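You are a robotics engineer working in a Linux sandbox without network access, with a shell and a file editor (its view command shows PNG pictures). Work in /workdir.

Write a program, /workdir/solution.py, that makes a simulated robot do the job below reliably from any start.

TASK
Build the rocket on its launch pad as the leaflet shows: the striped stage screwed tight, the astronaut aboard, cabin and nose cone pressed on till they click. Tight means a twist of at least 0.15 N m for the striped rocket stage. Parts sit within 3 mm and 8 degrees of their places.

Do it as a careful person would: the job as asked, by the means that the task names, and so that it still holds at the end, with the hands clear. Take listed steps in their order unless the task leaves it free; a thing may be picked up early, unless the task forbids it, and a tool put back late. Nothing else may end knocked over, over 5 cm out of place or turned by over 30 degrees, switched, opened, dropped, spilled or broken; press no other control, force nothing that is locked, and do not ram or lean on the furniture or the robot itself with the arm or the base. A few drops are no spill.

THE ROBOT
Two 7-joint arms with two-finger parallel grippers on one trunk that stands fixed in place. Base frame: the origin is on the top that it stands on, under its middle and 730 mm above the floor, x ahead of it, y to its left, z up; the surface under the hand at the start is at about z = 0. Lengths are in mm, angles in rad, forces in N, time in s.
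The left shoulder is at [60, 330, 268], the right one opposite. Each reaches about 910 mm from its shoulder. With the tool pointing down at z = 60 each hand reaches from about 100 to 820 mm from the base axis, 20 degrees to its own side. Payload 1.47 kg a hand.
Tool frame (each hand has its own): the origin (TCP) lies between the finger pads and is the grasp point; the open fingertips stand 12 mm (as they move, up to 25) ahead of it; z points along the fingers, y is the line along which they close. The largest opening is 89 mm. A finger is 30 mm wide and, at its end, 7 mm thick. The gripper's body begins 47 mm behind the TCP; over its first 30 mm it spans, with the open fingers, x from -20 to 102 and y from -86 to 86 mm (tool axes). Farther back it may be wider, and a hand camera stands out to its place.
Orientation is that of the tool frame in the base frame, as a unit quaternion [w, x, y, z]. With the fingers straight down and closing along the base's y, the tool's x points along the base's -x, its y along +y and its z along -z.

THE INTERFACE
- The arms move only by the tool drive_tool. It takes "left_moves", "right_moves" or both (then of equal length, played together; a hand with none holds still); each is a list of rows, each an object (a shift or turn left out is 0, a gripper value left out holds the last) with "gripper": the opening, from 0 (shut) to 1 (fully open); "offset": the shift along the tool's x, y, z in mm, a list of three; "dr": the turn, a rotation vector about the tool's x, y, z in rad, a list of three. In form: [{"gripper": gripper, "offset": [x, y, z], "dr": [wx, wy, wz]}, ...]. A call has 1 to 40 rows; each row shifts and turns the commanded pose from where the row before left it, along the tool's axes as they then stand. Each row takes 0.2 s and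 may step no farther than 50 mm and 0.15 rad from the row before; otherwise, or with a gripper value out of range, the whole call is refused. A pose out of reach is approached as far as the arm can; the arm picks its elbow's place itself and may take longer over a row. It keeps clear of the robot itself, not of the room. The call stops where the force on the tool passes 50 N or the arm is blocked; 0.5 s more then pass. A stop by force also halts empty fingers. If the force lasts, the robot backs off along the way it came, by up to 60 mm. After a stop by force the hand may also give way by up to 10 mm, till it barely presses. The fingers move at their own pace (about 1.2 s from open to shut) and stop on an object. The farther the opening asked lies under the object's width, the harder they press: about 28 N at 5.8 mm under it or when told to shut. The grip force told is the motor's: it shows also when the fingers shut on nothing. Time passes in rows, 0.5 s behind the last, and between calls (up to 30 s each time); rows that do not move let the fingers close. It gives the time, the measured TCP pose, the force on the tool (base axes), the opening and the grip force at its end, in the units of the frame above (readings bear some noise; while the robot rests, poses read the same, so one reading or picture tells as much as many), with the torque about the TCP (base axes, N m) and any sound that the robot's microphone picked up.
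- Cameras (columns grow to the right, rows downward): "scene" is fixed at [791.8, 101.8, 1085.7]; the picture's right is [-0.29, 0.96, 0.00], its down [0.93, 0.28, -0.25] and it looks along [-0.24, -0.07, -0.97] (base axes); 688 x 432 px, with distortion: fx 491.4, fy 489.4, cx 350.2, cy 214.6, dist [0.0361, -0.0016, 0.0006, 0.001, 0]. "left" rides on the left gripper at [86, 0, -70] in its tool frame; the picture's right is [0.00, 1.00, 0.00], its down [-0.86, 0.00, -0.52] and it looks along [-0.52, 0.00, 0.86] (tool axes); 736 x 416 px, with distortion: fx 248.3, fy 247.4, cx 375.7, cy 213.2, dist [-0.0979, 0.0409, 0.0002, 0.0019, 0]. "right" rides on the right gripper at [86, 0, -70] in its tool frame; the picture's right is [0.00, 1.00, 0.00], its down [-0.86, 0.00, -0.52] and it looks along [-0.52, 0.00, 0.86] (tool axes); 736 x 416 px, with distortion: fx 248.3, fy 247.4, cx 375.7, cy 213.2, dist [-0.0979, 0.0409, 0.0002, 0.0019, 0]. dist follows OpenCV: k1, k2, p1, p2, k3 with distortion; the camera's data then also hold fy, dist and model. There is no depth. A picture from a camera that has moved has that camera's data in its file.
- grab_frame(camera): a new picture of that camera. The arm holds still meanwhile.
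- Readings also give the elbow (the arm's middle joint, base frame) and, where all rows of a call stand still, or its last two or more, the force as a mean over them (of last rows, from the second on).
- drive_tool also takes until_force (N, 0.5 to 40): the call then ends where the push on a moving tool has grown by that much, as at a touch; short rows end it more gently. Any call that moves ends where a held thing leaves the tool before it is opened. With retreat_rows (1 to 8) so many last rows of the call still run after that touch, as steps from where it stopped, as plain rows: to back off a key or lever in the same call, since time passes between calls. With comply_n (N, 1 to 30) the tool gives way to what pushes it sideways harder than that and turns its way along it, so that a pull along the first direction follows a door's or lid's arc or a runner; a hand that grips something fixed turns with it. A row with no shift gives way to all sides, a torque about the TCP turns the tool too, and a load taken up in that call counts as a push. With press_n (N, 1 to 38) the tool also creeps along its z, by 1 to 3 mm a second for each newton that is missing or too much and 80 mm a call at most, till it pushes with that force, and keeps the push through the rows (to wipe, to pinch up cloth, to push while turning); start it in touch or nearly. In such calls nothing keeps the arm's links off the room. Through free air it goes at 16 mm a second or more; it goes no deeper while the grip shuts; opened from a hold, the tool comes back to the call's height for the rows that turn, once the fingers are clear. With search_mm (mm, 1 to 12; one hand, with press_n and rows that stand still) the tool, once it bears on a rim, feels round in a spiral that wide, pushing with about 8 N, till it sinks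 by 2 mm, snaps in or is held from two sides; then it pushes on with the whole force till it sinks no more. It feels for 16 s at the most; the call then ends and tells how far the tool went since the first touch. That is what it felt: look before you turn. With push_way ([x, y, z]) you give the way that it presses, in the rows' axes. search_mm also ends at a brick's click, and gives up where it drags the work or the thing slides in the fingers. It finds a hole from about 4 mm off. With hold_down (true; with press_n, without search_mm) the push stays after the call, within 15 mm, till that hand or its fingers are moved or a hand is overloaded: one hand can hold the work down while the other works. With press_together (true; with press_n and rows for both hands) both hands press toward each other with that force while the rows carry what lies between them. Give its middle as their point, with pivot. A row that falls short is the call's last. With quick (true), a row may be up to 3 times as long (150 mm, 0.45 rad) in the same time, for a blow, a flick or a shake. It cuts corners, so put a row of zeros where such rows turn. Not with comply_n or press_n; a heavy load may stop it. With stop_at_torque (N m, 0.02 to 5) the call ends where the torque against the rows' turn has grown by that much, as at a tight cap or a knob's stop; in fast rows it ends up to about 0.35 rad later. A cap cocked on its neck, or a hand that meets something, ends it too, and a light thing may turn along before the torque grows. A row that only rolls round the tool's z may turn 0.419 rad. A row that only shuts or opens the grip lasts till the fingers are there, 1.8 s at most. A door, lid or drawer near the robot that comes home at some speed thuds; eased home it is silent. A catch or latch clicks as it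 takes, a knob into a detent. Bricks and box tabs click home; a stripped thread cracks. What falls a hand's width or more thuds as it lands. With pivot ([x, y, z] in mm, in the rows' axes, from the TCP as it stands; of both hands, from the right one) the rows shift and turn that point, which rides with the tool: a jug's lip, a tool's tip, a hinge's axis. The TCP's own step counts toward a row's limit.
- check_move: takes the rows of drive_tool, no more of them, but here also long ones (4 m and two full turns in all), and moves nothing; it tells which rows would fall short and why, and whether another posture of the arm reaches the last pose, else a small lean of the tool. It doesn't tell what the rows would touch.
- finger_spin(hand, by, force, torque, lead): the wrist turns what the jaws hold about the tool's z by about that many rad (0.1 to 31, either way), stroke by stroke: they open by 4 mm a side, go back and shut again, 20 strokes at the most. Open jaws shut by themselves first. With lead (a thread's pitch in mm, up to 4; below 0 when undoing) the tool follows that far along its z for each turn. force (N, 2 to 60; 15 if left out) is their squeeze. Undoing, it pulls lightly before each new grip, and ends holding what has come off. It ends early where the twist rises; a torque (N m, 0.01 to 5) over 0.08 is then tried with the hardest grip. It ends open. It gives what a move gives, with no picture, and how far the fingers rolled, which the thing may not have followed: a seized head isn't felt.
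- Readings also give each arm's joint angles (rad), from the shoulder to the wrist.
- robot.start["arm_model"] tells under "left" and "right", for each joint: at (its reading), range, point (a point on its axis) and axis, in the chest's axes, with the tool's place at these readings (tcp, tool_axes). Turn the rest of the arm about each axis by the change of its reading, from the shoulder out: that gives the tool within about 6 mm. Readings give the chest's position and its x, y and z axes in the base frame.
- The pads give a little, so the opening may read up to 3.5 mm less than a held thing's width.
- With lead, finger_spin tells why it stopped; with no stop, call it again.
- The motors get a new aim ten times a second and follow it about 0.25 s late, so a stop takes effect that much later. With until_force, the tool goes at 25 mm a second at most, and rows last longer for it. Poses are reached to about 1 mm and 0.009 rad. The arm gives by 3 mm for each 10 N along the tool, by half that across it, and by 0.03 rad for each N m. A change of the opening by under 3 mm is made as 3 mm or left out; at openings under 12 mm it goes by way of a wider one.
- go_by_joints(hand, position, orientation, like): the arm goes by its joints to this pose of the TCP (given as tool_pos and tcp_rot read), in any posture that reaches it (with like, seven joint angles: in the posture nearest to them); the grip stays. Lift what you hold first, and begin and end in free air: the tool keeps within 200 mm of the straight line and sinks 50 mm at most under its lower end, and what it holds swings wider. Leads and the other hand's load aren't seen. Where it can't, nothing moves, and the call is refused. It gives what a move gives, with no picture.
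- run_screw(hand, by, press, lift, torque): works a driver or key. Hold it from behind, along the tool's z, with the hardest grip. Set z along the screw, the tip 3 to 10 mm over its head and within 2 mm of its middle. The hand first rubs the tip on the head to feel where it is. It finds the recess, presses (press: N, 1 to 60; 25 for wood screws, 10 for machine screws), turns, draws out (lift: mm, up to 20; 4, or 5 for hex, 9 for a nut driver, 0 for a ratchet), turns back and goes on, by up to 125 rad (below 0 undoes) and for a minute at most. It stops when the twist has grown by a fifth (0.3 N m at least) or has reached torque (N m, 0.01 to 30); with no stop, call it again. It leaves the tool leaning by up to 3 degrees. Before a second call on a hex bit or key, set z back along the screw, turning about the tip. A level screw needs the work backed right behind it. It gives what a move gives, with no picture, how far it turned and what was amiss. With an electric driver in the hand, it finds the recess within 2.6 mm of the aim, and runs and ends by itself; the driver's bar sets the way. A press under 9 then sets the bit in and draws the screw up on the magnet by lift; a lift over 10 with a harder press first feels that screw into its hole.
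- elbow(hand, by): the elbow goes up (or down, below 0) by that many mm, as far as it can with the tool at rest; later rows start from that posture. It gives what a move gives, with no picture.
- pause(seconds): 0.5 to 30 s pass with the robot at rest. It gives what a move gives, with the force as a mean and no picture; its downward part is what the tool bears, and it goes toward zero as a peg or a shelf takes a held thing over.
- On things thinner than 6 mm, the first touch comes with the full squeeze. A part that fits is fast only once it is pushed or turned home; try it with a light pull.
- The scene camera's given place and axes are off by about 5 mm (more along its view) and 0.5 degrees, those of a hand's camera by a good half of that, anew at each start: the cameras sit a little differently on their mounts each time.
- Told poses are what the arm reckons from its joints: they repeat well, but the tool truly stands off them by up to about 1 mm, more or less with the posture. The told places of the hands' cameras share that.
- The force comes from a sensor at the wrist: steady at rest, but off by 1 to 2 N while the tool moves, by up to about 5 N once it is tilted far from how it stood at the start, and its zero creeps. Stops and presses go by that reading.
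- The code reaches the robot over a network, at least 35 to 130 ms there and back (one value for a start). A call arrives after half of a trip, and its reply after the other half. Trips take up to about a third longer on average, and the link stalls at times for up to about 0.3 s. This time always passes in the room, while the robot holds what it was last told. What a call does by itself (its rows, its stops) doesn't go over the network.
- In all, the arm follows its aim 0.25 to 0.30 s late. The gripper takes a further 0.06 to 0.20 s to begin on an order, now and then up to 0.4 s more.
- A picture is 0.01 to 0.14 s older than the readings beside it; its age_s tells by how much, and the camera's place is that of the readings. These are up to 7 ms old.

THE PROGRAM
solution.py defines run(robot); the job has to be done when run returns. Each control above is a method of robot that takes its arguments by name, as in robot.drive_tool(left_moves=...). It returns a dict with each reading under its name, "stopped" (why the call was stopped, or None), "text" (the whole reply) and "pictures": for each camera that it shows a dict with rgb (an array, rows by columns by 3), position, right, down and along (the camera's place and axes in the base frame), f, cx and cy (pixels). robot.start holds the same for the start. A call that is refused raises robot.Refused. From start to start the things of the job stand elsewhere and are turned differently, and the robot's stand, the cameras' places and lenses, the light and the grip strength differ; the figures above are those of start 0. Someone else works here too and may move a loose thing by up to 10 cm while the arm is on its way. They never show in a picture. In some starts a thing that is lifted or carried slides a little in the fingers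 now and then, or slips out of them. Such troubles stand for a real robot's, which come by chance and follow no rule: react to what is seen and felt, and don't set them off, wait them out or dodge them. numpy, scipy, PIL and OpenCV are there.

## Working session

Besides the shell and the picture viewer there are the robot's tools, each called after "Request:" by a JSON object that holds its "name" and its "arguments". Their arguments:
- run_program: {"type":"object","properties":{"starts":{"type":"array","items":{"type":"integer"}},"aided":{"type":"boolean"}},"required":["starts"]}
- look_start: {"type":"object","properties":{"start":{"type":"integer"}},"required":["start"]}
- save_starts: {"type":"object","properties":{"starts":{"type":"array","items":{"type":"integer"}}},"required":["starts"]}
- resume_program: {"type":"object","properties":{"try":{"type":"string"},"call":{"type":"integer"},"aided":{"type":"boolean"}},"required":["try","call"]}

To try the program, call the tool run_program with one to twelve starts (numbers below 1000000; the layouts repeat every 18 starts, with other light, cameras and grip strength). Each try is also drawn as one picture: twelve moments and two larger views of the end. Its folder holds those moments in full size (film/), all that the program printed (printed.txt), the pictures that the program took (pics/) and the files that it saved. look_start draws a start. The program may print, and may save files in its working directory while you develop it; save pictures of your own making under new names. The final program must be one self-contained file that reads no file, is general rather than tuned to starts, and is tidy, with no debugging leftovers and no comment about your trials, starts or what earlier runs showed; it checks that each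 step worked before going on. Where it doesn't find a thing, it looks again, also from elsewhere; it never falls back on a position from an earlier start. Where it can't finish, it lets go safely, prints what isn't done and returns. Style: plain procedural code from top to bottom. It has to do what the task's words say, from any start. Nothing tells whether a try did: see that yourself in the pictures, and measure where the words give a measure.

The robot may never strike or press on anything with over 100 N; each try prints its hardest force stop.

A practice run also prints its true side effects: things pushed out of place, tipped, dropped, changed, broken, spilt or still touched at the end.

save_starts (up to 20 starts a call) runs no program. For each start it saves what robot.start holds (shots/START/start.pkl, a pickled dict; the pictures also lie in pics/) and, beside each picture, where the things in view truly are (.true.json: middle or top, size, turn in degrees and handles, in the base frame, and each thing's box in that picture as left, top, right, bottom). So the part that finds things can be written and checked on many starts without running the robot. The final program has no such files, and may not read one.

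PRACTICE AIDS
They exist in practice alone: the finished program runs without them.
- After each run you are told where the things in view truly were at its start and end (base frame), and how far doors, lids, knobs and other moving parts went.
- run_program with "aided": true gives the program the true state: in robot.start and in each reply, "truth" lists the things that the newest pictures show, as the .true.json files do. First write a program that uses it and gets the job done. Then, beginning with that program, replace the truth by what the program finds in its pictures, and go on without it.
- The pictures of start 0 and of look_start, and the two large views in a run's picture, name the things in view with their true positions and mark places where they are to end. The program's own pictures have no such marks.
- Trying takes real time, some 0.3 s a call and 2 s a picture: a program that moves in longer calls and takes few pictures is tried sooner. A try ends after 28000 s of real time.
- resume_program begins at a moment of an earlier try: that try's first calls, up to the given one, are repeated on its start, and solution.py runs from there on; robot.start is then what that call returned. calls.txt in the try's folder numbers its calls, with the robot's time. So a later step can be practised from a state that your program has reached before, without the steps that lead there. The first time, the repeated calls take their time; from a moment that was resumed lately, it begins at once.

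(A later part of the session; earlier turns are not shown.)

```bash
cd /workdir; cat build.sh; wc -l src/*.py; ls old tmp | head -150
```

```text
#!/bin/bash
# build.sh [patch file]  -> solution.py (dev) ; "build.sh final" leaves the dev wrapper and "# DEV" lines out
cd /workdir
if [ "$1" = final ]; then cat src/[a-m]_*.py | grep -v '# DEV$' > solution.py
else cat src/[a-m]_*.py src/z_dev.py $1 > solution.py; fi
python3 -m py_compile solution.py && wc -l solution.py
    86 src/a_head.py
   169 src/b_shapes.py
    92 src/c_parts.py
   126 src/d_vision.py
   333 src/e_arms.py
   117 src/f_look.py
   375 src/g_find.py
   199 src/h_locate.py
   313 src/i_grasp.py
   278 src/j_build.py
    54 src/m_main.py
   119 src/z_dev.py
  2261 total
old:
final_033.py
sol_022.py
sol_024.py
sol_025.py
sol_029.py
sol_032.py
src_0830
src_1840
src_2200
src_2400
src_a
src_b
x

tmp:
a.png
all15.sh
all27.sh
alt
b.png
b1.png
b2.png
b3.png
base87.txt
both.sh
c_parts.bak
cache_18.pkl
cache_19.pkl
cache_20.pkl
cache_21.pkl
cache_22.pkl
cache_23.pkl
cache_24.pkl
cache_25.pkl
cache_26.pkl
cache_27.pkl
cache_28.pkl
cache_29.pkl
cache_30.pkl
cache_31.pkl
cache_32.pkl
cache_33.pkl
cache_34.pkl
cache_35.pkl
cal0.pkl
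cal_018_start19.pkl
cal_018_start21.pkl
collect.py
core0.py
dev.py
drop.py
e1.py
e2.py
ed.py
f.sh
free.npy
g_find.bak
kin.py
lag.py
lay.py
layouts.pkl
lint.py
m0.png
m1.png
m2.png
mksurvey.py
mont.py
new87.txt
nose.py
o1.txt
o2.txt
p1.py
stand.py
stop.py
sum.sh
sv
svs
t1.py
t10.py
t100.py
t11.py
t12.py
t13.py
t14.py
t15.py
t16.py
t17.py
t18.py
t19.py
t2.py
t20.py
t21.py
t22.py
t23.py
t24.py
t25.py
t26.py
t27.py
t28.py
t29.py
t3.py
t30.py
t31.py
t32.py
t33.py
t34.py
t35.py
t36.py
t37.py
t38.py
t39.py
t4.py
t40.py
t41.py
t42.py
t43.py
t44.py
t45.py
t46.py
t47.py
t48.py
t49.py
t5.py
t50.py
t51.py
t52.py
t53.py
t54.py
t55.py
t56.py
t57.py
t58.py
t6.py
t60.py
t61.py
t62.py
t63.py
t64.py
t65.py
t66.py
t67.py
t7.py
t70.py
t8.py
t80.py
t81.py
t82.py
t83.py
t84.py
```

```bash
cd /workdir; bash build.sh final; python3 tmp/lint.py; cp solution.py old/final_041.py; cp -r src old/src_0100; sed -n 1,480p solution.py
```

```text
2117 solution.py
unused ['run'] dups set()
undefined outline_places {'fft'}
longest 139
"""Builds the toy rocket on its launch pad with two arms.

Lengths are in mm, angles in rad, forces in N. A pose is a 4 x 4 matrix. Every part is found by
fitting its known shape to the edges in pictures of the hand cameras: where it lies, how it sits
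in the fingers and where it has come to rest on the rocket.
"""
import itertools

import cv2
import numpy as np
from scipy import fft
from scipy.optimize import linear_sum_assignment
from scipy.spatial.transform import Rotation

X, Y, Z = np.eye(3)
HANDS = ("left", "right")


# ------------------------------------------------------------------------------------ geometry

def unit(v):
    v = np.asarray(v, float)
    return v / (np.linalg.norm(v, axis=-1, keepdims=True) + 1e-12)


def turn(vector):
    """Rotation matrix of a rotation vector."""
    return cv2.Rodrigues(np.asarray(vector, float))[0]


def turn_vector(matrix):
    return Rotation.from_matrix(matrix).as_rotvec()


def frame(origin=(0, 0, 0), axes=np.eye(3)):
    pose = np.eye(4)
    pose[:3, :3], pose[:3, 3] = axes, origin
    return pose


def shift(x=0.0, y=0.0, z=0.0):
    return frame((x, y, z))


def spin(angle, axis=Z):
    return frame(axes=turn(angle * axis))


def inverse(pose):
    return frame(-pose[:3, :3].T @ pose[:3, 3], pose[:3, :3].T)


def carry(pose, points):
    return points @ pose[:3, :3].T + pose[:3, 3]


def angle_between(a, b):
    return float(np.arccos(np.clip(unit(a) @ unit(b), -1, 1)))


def swing(a, b):
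    """The smallest rotation that takes direction a to direction b."""
    normal = np.cross(unit(a), unit(b))
    if np.linalg.norm(normal) < 1e-9:
        normal = np.cross(a, X if abs(a[0]) < 0.9 else Y)
    return turn(unit(normal) * angle_between(a, b))


def wrap(angle, period=2 * np.pi):
    return (angle + period / 2) % period - period / 2


def heading(vector):
    return float(np.arctan2(vector[1], vector[0]))


def level(angle):
    """The horizontal direction with this heading."""
    return np.array([np.cos(angle), np.sin(angle), 0.0])


def moved(pose, step, about):
    """The pose shifted by step[:3] and turned by the rotation vector step[3:] about a point."""
    rotation = turn(step[3:])
    return frame(about + step[:3] - rotation @ about, rotation) @ pose


# -------------------------------------------------------------------------------------- shapes

def section(polygons):
    """A table of the depth (below 0: distance) of points in a plane figure."""
    corners = np.vstack(polygons)
    pitch = max(0.25, np.ptp(corners, axis=0).max() / 300)
    low, high = corners.min(0) - 24 * pitch, corners.max(0) + 24 * pitch
    grid = np.stack(np.meshgrid(*[np.arange(a, b, pitch) for a, b in zip(low, high)], indexing="ij"), -1)
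    distance, inside = np.full(grid.shape[:2], np.inf), np.zeros(grid.shape[:2], bool)
    for polygon in polygons:
        for a, b in zip(polygon, np.roll(polygon, -1, 0)):
            side, offset = b - a, grid - a
            share = np.clip(offset @ side / (side @ side + 1e-12), 0, 1)
            distance = np.minimum(distance, np.linalg.norm(offset - share[..., None] * side, axis=-1))
            spanned = (a[1] > grid[..., 1]) != (b[1] > grid[..., 1])
            inside ^= spanned & ((offset[..., 0] * side[1] < offset[..., 1] * side[0]) == (side[1] > 0))
    return dict(low=low, pitch=pitch, table=np.where(inside, distance, -distance).astype(np.float32))


def section_depth(figure, u, v):
    i, j = (u - figure["low"][0]) / figure["pitch"], (v - figure["low"][1]) / figure["pitch"]
    rows, columns = figure["table"].shape
    ci, cj = np.clip(i, 0, rows - 1), np.clip(j, 0, columns - 1)
    inner, beyond = figure["table"][(ci + 0.5).astype(int), (cj + 0.5).astype(int)], np.hypot(i - ci, j - cj) * figure["pitch"]
    return np.where(beyond > 0, -np.hypot(inner, beyond), inner)


def spread(a, b, spacing):
    """Evenly spaced points between a and b."""
    count = max(1, round(np.linalg.norm(b - a) / spacing))
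    return a + (np.arange(count)[:, None] + 0.5) / count * (b - a)


def circle(radius, height, spacing):
    count = max(12, round(2 * np.pi * radius / spacing))
    out = np.array([level(a) for a in (np.arange(count) + 0.5) * 2 * np.pi / count])
    return radius * out + height * Z, out


def lathe(corners, spacing=2.5, clear=False):
    """A turned piece. Its outline runs from the bottom up and outside first, as (radius, height,
    colour of the side that begins there); sides without a colour are not looked for."""
    outline = np.array([corner[:2] for corner in corners], float)
    paints = [corner[2] for corner in corners]
    sides = np.roll(outline, -1, 0) - outline
    normals = unit(sides[:, ::-1] * [1, -1])
    piece = dict(edges=[], walls=[], skin=[], clear=clear, cut=False, frame=None)
    for k, (radius, height) in enumerate(outline):
        sharp = normals[k] @ normals[k - 1] < 0.68 or paints[k] != paints[k - 1]
        if radius > 0 and sharp and (paints[k] or paints[k - 1]):
            points, out = circle(radius, height, spacing)
            piece["edges"].append(np.hstack([points, np.cross(Z, out)]))
        if paints[k]:
            if normals[k, 0] > 0.3:
                piece["walls"] += [[*at, *normals[k]] for at in spread(outline[k], outline[k] + sides[k], spacing)]
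            for r, z in spread(outline[k], outline[k] + sides[k], 2.4 * spacing):
                points, out = circle(r, z, 2.8 * spacing)
                piece["skin"] += [(p, normals[k, 0] * o + normals[k, 1] * Z, paints[k]) for p, o in zip(points, out)]
    mirrored = np.vstack([outline, outline[::-1] * [-1, 1]])
    solid = outline[0, 0] == 0 and outline[-1, 0] == 0
    piece["figure"] = section([np.delete(mirrored, [len(outline), -1], 0) if solid else outline])
    piece["corners"] = np.vstack([circle(r, z, max(r, 1) / 4)[0] for r, z in outline])
    return piece


def prism(polygons, low, high, paint, pose=np.eye(4), spacing=2.5, cut=False):
    """A piece of even thickness: counter-clockwise polygons in x and y, from z = low to high."""
    polygons = [np.array(polygon, float) for polygon in polygons]
    piece = dict(edges=[], walls=[], skin=[], clear=False, cut=cut, frame=inverse(pose), span=(low, high),
                 figure=section(polygons))
    lines, skin = [], []
    for polygon in polygons:
        for a, b in zip(polygon, np.roll(polygon, -1, 0)):
            lines += [(np.r_[a, low], np.r_[b, low]), (np.r_[a, high], np.r_[b, high]), (np.r_[a, low], np.r_[a, high])]
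            for at in spread(a, b, 2.4 * spacing):
                skin += [(p, np.cross(unit(np.r_[b - a, 0]), Z)) for p in spread(np.r_[at, low], np.r_[at, high], 2.4 * spacing)]
    corners = np.vstack(polygons)
    bounds = zip(corners.min(0)[:, None], corners.max(0)[:, None])
    for at in itertools.product(*[spread(a, b, 2.4 * spacing)[:, 0] for a, b in bounds]):
        if section_depth(piece["figure"], *np.array(at)) > 1:
            skin += [(np.r_[at, low], -Z), (np.r_[at, high], Z)]
    if paint:
        for a, b in lines:
            points = carry(pose, spread(a, b, spacing))
            piece["edges"].append(np.hstack([points, np.tile(pose[:3, :3] @ unit(b - a), (len(points), 1))]))
        piece["skin"] = [] if cut else [(carry(pose, p), pose[:3, :3] @ n, paint) for p, n in skin]
    piece["corners"] = carry(pose, np.array([a for line in lines for a in line]))
    return piece


def rectangle(x0, x1, y0, y1):
    return [(x0, y0), (x1, y0), (x1, y1), (x0, y1)]


def piece_depth(piece, points):
    if piece["frame"] is None:
        return section_depth(piece["figure"], np.hypot(points[..., 0], points[..., 1]), points[..., 2])
    local = carry(piece["frame"], points)
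    across = section_depth(piece["figure"], local[..., 0], local[..., 1])
    along = np.minimum(local[..., 2] - piece["span"][0], piece["span"][1] - local[..., 2])
    return np.where((across < 0) & (along < 0), -np.hypot(across, along), np.minimum(across, along))


def depth(shape, points, opaque=False):
    """How deep points lie in a shape (below 0: how far outside it)."""
    result = np.full(points.shape[:-1], -np.inf)
    for piece in shape["pieces"]:
        if not (opaque and piece["clear"]):
            inner = piece_depth(piece, points)
            result = np.minimum(result, -inner) if piece["cut"] else np.maximum(result, inner)
    return result


def assemble(*pieces):
    """A shape from pieces, with the edges and the coloured points that lie on its outside."""
    shape = dict(pieces=pieces)
    edges = [np.zeros((0, 6))]
    for piece in pieces:
        for points in piece["edges"]:
            keep = np.ones(len(points), bool)
            for other in pieces:
                if other is not piece and not piece["cut"]:
                    scale, limit = ([0.99, 0.99, 1], -0.3) if other["cut"] else (1, 0.3)
                    keep &= piece_depth(other, points[:, :3] * scale) < limit
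            edges.append(points[keep])
    skin = [spot for piece in pieces for spot in piece["skin"]]
    spots, normals = (np.array([spot[k] for spot in skin]).reshape(-1, 3) for k in (0, 1))
    outside = np.flatnonzero((depth(shape, spots + 0.8 * normals) < 0) & (depth(shape, spots - 0.6 * normals) > 0))
    outside = np.random.default_rng(0).permutation(outside)
    corners = np.vstack([piece["corners"] for piece in pieces if not piece["cut"]])
    middle = (corners.min(0) + corners.max(0)) / 2
    shape.update(edges=np.vstack(edges), walls=np.array([w for piece in pieces for w in piece["walls"]]).reshape(-1, 4),
                 spots=spots[outside], normals=normals[outside], paints=np.array([spot[2] for spot in skin])[outside],
                 corners=corners, middle=middle, radius=np.linalg.norm(corners - middle, axis=1).max())
    return shape


def outline(shape, eye):
    """Points and directions of a shape's edges, and of its round walls as seen from an eye."""
    r, z, out, up = shape["walls"].T
    cosine = (r - up * (eye[2] - z) / out) / (np.hypot(*eye[:2]) + 1e-9)
    seen = np.abs(cosine) < 0.98
    parts = [shape["edges"]]
    for sign in (1, -1):
        angle = heading(eye) + sign * np.arccos(cosine[seen])
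        c, s = np.cos(angle), np.sin(angle)
        parts.append(np.c_[r[seen] * c, r[seen] * s, z[seen], -up[seen] * c, -up[seen] * s, out[seen]])
    both = np.vstack(parts)
    return both[:, :3], both[:, 3:]


def hidden(points, eye, solids):
    """Which points are hidden from the eye by the solids, given as (shape, pose, least depth)."""
    covered = np.zeros(len(points), bool)
    for shape, pose, least in solids:
        back = inverse(pose)
        local, source = carry(back, points), carry(back, eye)
        rays = unit(source - local)
        closest = ((shape["middle"] - local) * rays).sum(1)
        half = np.sqrt(np.maximum((shape["radius"] + 2) ** 2 - ((shape["middle"] - local) ** 2).sum(1) + closest ** 2, 0))
        near, far = np.maximum(closest - half, 0.8), np.minimum(closest + half, np.linalg.norm(source - local, axis=1))
        hit = np.flatnonzero((far > near) & ~covered)
        if len(hit):
            along = near[hit, None] + (far - near)[hit, None] * np.linspace(0, 1, 36) ** 1.3
            samples = (local[hit, None] + along[..., None] * rays[hit, None]).astype(np.float32)
            covered[hit] = depth(shape, samples, opaque=True).max(1) > least
    return covered


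# --------------------------------------------------------------------------- the kit and the hand

UPRIGHT = frame(axes=np.array([X, Z, -Y]).T)
SIDEWAYS = frame(axes=np.array([Y, Z, X]).T)
T_SLOT = np.array([(13.2, -4.9), (17.9, -4.9), (17.9, -2.3), (23.9, -2.3), (23.9, 2.3), (17.9, 2.3), (17.9, 4.9), (13.2, 4.9)])
SHEET = shift(0, -96, 5) @ spin(1.044, X)
PANELS = [(x, x + 101, y, y + 88.4) for x in (-202, -101, 0, 101) for y in (93.7, 182.1)]
PANELS += [(left, right, 5.3, 93.7) for left, right in ((-202, -101), (-101, 50.5), (50.5, 202))]
BOARD = prism([rectangle(-120, 120, -140, 140)], 0, 12, "slate", spacing=7)

SHAPES = {
    "pad": assemble(
        lathe([(0, 0, None), (68, 0, None), (68, 10.5, None), (67.2, 11, "grey"), (59.95, 12.1, "yellow"), (57.25, 12.1, "grey"),
               (31.2, 12.1, "steel"), (0, 12.1, None)], 4),
        prism([rectangle(-6, 6, -6, 6)], 12, 84.4, "steel"),
        lathe([(0, 84, None), (4, 84, None), (4, 91, "steel"), (4, 101.8, "steel"), (3, 104.4, "steel"), (0, 104.4, None)], 1.5)),
    "nozzle": assemble(lathe([(8.7, 0, "black"), (20.7, 0, "black"), (20.7, 8, "black"), (14, 24, "black"), (8.7, 24, None)], 2)),
    "tail": assemble(
        lathe([(0, 0, "white"), (24.1, 0, "white"), (24.1, 44, "white"), (0, 44, None)]),
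        prism([T_SLOT @ turn(k * np.pi / 2 * Z)[:2, :2] for k in range(4)], 4.7, 44.01, "white", cut=True),
        prism([rectangle(-6.15, 6.15, -6.15, 6.15)], -0.01, 44.01, "white", cut=True)),
    "fin": assemble(
        prism([[(4.1, 22.8), (12, 20.6), (34, 0), (45, 0), (45, 32.3), (22, 55.6), (11.2, 60.2), (4.1, 60.2)]],
              -2.05, 2.05, "red", UPRIGHT, 2),
        prism([rectangle(0, 4.1, 22.8, 60.2)], -4.68, 4.68, "red", UPRIGHT, 2)),
    "ring": assemble(lathe([(8.8, 0, "blue"), (26, 0, "blue"), (26, 9.9, "blue"), (8.8, 9.9, None)])),
    "stage": assemble(
        lathe([(4.5, 0, "white"), (24, 0, "white"), (24, 30, "red"), (24, 37.9, "white"), (24, 50, "white"), (17, 50, "white"),
               (17, 55.5, "white"), (15.5, 57, "white"), (0, 57, None), (0, 16, None), (4.5, 16, None)])),
    "cabin": assemble(
        lathe([(0, 7, "blue"), (17.3, 7, None), (17.3, 0, "blue"), (24, 0, "blue"), (24, 11.8, "bluish"), (11.9, 11.8, "bluish"),
               (11.9, 16.7, "bluish"), (9.7, 16.7, "bluish"), (9.7, 11.8, "bluish"), (0, 11.8, None)]),
        lathe([(21, 11.8, None), (24, 11.8, "glass"), (24, 40, "glass"), (21, 40, None)], clear=True)),
    "astronaut": assemble(
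        lathe([(0, 0, "orange"), (8.9, 0, "orange"), (8.9, 4.6, "orange"), (7.75, 8.6, "orange"), (8.75, 23.5, "orange"),
               (5.7, 29.9, "white"), (7.0, 32.4, "white"), (7.9, 34.9, "black"), (7.9, 39.5, "white"), (7.6, 42, "white"),
               (4.3, 46, "white"), (0, 46, None)], 1.5)),
    "nose": assemble(
        lathe([(24.4, 0, "red"), (27.45, 0, "red"), (27.6, 10, "red"), (26.1, 20, "red"), (23.25, 30, "red"), (19.25, 40, "red"),
               (14.5, 50, "red"), (8.5, 60, "red"), (1.1, 69.4, "red"), (0, 69.4, None), (0, 30, None), (12.2, 30, None),
               (12.2, 7, "red"), (24.4, 7, None)])),
    "hull board": assemble(BOARD),
    "fin board": assemble(BOARD, prism([rectangle(-95, -25, -90, 110)], 12, 34, "wood", spacing=6)),
    "leaflet": assemble(prism([[(-92, 0), (96, 0), (10, 180)]], -205, 205, None, SIDEWAYS),
                        prism([rectangle(-210, 210, -2, 301)], -2, 0, "paper", SHEET, 12),
                        prism([rectangle(*panel) for panel in PANELS], 0, 0.01, "paper", SHEET, 30)),
    "stand": assemble(lathe([(0, 0, None), (52, 0, None), (52, 70, None), (25, 100, None), (25, 900, None), (0, 900, None)]),
                      *[prism([circle(66, 0, 25)[0][:, :2] + (60, y)], 0, 150, None) for y in (-330, 330)]),
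}
FINS = ("fin 1", "fin 2", "fin 3", "fin 4")

CAMERA_MOUNT = frame((86, 0, -70), np.array([[0, 1, 0], [-0.8559, 0, -0.5172], [-0.5172, 0, 0.8559]]).T)
FINGER = assemble(prism([[(0, 0), (0, -42), (6, -60), (40, -85), (52, -68), (22, -42), (10, -38), (10, -17), (7.5, -15), (7.5, 0)]],
                        -15, 15, None, SIDEWAYS))
FULL_GAP = 89.0

# The outline of an open finger as the hand's camera sees it: lines in the tool frame, with the way out of the finger.
FINGER_LINES = np.array([((-14.9, 44.4, -22), (-14.9, 44.4, 6), -2 * X), ((-10, 44.4, 9.7), (10, 44.4, 9.7), 2 * Z),
                         ((14, 47.2, 10.2), (14, 50, 10.2), Z), ((14, 52.3, -3), (14, 52.3, 9), Y),
                         ((14, 53.4, -26), (14, 53.4, -11), Y)])
FINGER_POINTS, FINGER_TANGENTS, FINGER_OUTWARD = np.array(
    [(point, unit(b - a), out) for side in (1, -1) for a, b, out in FINGER_LINES * [1, side, 1] for point in spread(a, b, 1.5)]
).transpose(1, 0, 2)

STATE = {"mount error": {camera: np.eye(4) for camera in HANDS + ("scene",)}, "things": {}, "aim": {},
         "held": dict.fromkeys(HANDS), "tare": dict.fromkeys(HANDS, np.zeros(6)), "clicks": 0, "table": {},
         "not there": [], "not reached": [], "grasps tried": [], "rocket": []}


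def kind_of(name):
    return "fin" if name in FINS else name


def finger_reach(gap):
    """How far the fingertips stand ahead of the TCP at an opening."""
    return float(np.sqrt(55 ** 2 - (gap / 2 - 9) ** 2) - 29.8)


def finger_poses(gap):
    return [spin(angle) @ shift(0, gap / 2, finger_reach(gap)) for angle in (0, np.pi)]


def hand_balls(gap):
    """Balls (x, y, z, radius) in the tool frame that cover the hand."""
    finger = [(x, 3.5, z, 3.5) for x in (-11.5, -4, 4, 11.5) for z in (-3.5, -10)]
    finger += [(x, 6.5, z, 7) for x in (-9, 0, 9) for z in (-18, -27, -36)] + [(0, 14, -50, 17), (0, 27, -64, 17), (0, 37, -74, 19)]
    balls = [(x, side * (y + gap / 2), z + finger_reach(gap), r) for x, y, z, r in finger for side in (1, -1)]
    balls += [(x, y, -58, 13) for x in (-12, 12) for y in (-42, -21, 0, 21, 42)] + [(0, y, -82, 31) for y in (-27, 0, 27)]
    balls += [(0, y, z, 41) for y in (-18, 18) for z in (-112, -145)] + [(0, 0, -180, 48)]
    balls += [(92, 0, -81, 25), (68, 0, -98, 14), (50, 0, -110, 14)] + [(-42, y, z, 18.5) for y in (-5, 5) for z in (-99, -110)]
    return np.array(balls, float)

# ------------------------------------------------------------------------------------ pictures

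def make_view(picture, camera):
    """What is kept of a picture. A hand camera's place is reckoned from the tool's, as the arm's moves are."""
    u, _, v = np.linalg.svd(np.array([picture["right"], picture["down"], picture["along"]], float).T)
    told = frame(picture["position"], u @ v)
    rgb = cv2.GaussianBlur(np.asarray(picture["rgb"], np.float32), (0, 0), 0.6)
    view = dict(camera=camera, told=told, rgb=rgb, focal=np.array([picture["f"], picture.get("fy", picture["f"])]),
                centre=np.array([picture["cx"], picture["cy"]]), dist=picture.get("dist", np.zeros(5)), blockers=[])
    if camera in HANDS:
        view["tool"] = frame(STATE["now"][camera + "_tool_pos"], told[:3, :3] @ CAMERA_MOUNT[:3, :3].T)
        view["told"] = view["tool"] @ CAMERA_MOUNT
        view["blockers"] = [(FINGER, view["tool"] @ pose, -1.2) for pose in finger_poses(finger_gap(camera))]
    mask_robot(view)
    return view


def camera_pose(view):
    return view["told"] @ STATE["mount error"][view["camera"]]


def project(view, points):
    local = carry(inverse(camera_pose(view)), points)
    x, y = (local[..., k] / np.maximum(local[..., 2], 1) for k in (0, 1))
    k1, k2, p1, p2, k3 = view["dist"]
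    square = np.minimum(x * x + y * y, 4)
    radial = 1 + square * (k1 + square * (k2 + square * k3))
    bent = [x * radial + 2 * p1 * x * y + p2 * (square + 2 * x * x), y * radial + p1 * (square + 2 * y * y) + 2 * p2 * x * y]
    return np.stack(bent, -1) * view["focal"] + view["centre"]


def in_picture(view, pixels, margin=3):
    """Which pixels lie in the picture and are not taken by the palm or the other arm."""
    rows, columns = view["rgb"].shape[:2]
    u, v = (np.clip(pixels[..., k], 0, size - 1).astype(int) for k, size in enumerate((columns, rows)))
    return (u > margin) & (v > margin) & (u < columns - margin) & (v < rows - margin) & (view["unobstructed"][v, u] > 0)


def sample(image, pixels):
    pixels = pixels.astype(np.float32).reshape(len(pixels), -1, 2)
    return cv2.remap(image, pixels[..., 0], pixels[..., 1], cv2.INTER_LINEAR, borderMode=cv2.BORDER_REPLICATE)


def seen_outline(view, shape, pose, others=(), riders=()):
    """The visible points of a shape's outline, with their directions. Others may hide it. Riders are
    shapes that go with it, with their poses in its frame."""
    eye, seen = camera_pose(view)[:3, 3], []
    group = [(shape, pose, 0.4)] + [(rider, pose @ offset, 0.4) for rider, offset in riders]
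    for member, place, _ in group:
        points, tangents = outline(member, carry(inverse(place), eye))
        points, tangents = carry(place, points), tangents @ place[:3, :3].T
        keep = in_picture(view, project(view, points)) & (np.abs((unit(eye - points) * tangents).sum(1)) < 0.97)
        seen.append(np.hstack([points, tangents])[keep])
    seen = np.vstack(seen)
    seen = seen[~hidden(seen[:, :3], eye, [*view["blockers"], *group, *others])]
    return seen[:, :3], seen[:, 3:]


def match_edges(view, points, tangents, reach):
    """Looks across the outline for the picture's edges. Gives for each point the pixels that it
    moves across its edge for a mm along x, y and z, the pixels to that edge and its clearness."""
    if len(points) == 0:
        return np.zeros((0, 3)), np.zeros(0), np.zeros(0)
    pixels = project(view, points[:, None] + 0.1 * np.vstack([np.zeros(3), np.eye(3)]))
    slopes = (pixels[:, 1:] - pixels[:, :1]) / 0.1
    along = unit(np.einsum("ni,nij->nj", tangents, slopes))
    across = along[:, ::-1] * [1, -1]
    offsets = np.arange(-reach - 1, reach + 1.1, 0.5)
    line = pixels[:, :1] + offsets[:, None] * across[:, None]
    before, after = (sample(view["rgb"], line + side * along[:, None]) for side in (-0.8, 0.8))
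    colour = (before + after) / 2
    change = np.linalg.norm(colour[:, 2:] - colour[:, :-2], axis=2)
    clean = change - 0.6 * np.linalg.norm(after - before, axis=2)[:, 1:-1]
    contrast = np.maximum(clean - 1.0, 0) / (0.035 * colour[:, 1:-1].mean(2) + 3.5)
    peak = (change[:, 1:-1] >= change[:, :-2]) & (change[:, 1:-1] > change[:, 2:])
    clearness = (contrast / (contrast + 1))[:, 1:-1] * peak
    best = np.argmax(clearness * np.exp(-0.9 * (offsets[2:-2] / reach) ** 2), 1)
    rows = np.arange(len(points))
    a, b, c = (change[rows, best + k] for k in range(3))
    distance = offsets[2:-2][best] + np.clip(0.25 * (a - c) / np.minimum(a - 2 * b + c, -1e-6), -0.25, 0.25)
    return np.einsum("nij,nj->ni", slopes, across), distance, clearness[rows, best]


def edge_rows(view, points, tangents, reach, about):
    """Weighted equations for a step of the outline: its shift, and its turn about a point."""
    slopes, distance, clearness = match_edges(view, points, tangents, reach)
    weight = clearness / (1 + (distance / (0.4 * reach)) ** 2) / (0.4 + 0.25 * reach)
    return np.hstack([slopes, np.cross(points - about, slopes)]) * weight[:, None], distance * weight


def fit(shape, pose, views, reaches, slack, axes=np.eye(3), others=(), riders=()):
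    """Moves a shape till its outline lies on the edges in the views, which are looked for within
    each reach in turn. The slack tells how far it may be from the given pose, along and about the axes."""
    stiffness = np.kron(np.eye(2), axes.T) / np.array(slack)[:, None]
    gone = np.zeros(6)
    for reach in reaches:
        seen = [(view, carry(inverse(pose), points), tangents @ pose[:3, :3])
                for view in views for points, tangents in [seen_outline(view, shape, pose, others, riders)]]
        for _ in range(2):
            middle = carry(pose, shape["middle"])
            blocks = [edge_rows(view, carry(pose, points), tangents @ pose[:3, :3].T, reach, middle)
                      for view, points, tangents in seen]
            blocks.append((stiffness, -stiffness @ gone))
            step = np.linalg.lstsq(np.vstack([b[0] for b in blocks]), np.concatenate([b[1] for b in blocks]), rcond=None)[0]
            pose, gone = moved(pose, step, middle), gone + step
    return pose


def scan(shape, pose, views, changes, others=(), riders=()):
    """Of some changes to a shape's pose, in its own frame, the one that lays its outline on the most edges. Gives that pose."""
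    scores, choices = np.zeros(len(changes)), pose @ changes
    for view in views:
        points, tangents = seen_outline(view, shape, pose, others, riders)
        some = slice(None, None, len(points) // 300 + 1)
        ends = [carry(inverse(pose), points[some] + step * tangents[some]) for step in (0, 0.1)]
        for first in range(0, len(choices) * bool(len(points)), 500):
            chunk = choices[first:first + 500]
            pixels, ahead = (project(view, end @ chunk[:, :3, :3].transpose(0, 2, 1) + chunk[:, None, :3, 3]) for end in ends)
            along = unit(ahead - pixels)
            left, right, before, after = (sample(view["rgb"], pixels + side * way)
                                          for way in (along[..., ::-1] * [1, -1], along) for side in (1.2, -1.2))
            change = np.linalg.norm(left - right, axis=2) - np.linalg.norm(before - after, axis=2)
            contrast = np.maximum(change - 1, 0) / (0.035 * left.mean(2) + 3.5)
            scores[first:first + 500] += (contrast / (contrast + 1) * in_picture(view, pixels)).sum(1)
    return choices[scores.argmax()]

# ---------------------------------------------------------------------------------------- arms

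JOINT_STIFFNESS = np.array([1.5, 1.5, 1.0, 1.0, 1.0, 0.8, 0.8]) * 1e6
TOOL_GIVE = np.array([0.12, 0.12, 0.25])
SHOULDER = 63
TABLE_MIDDLE = np.array([420.0, 0.0, 0.0])
```

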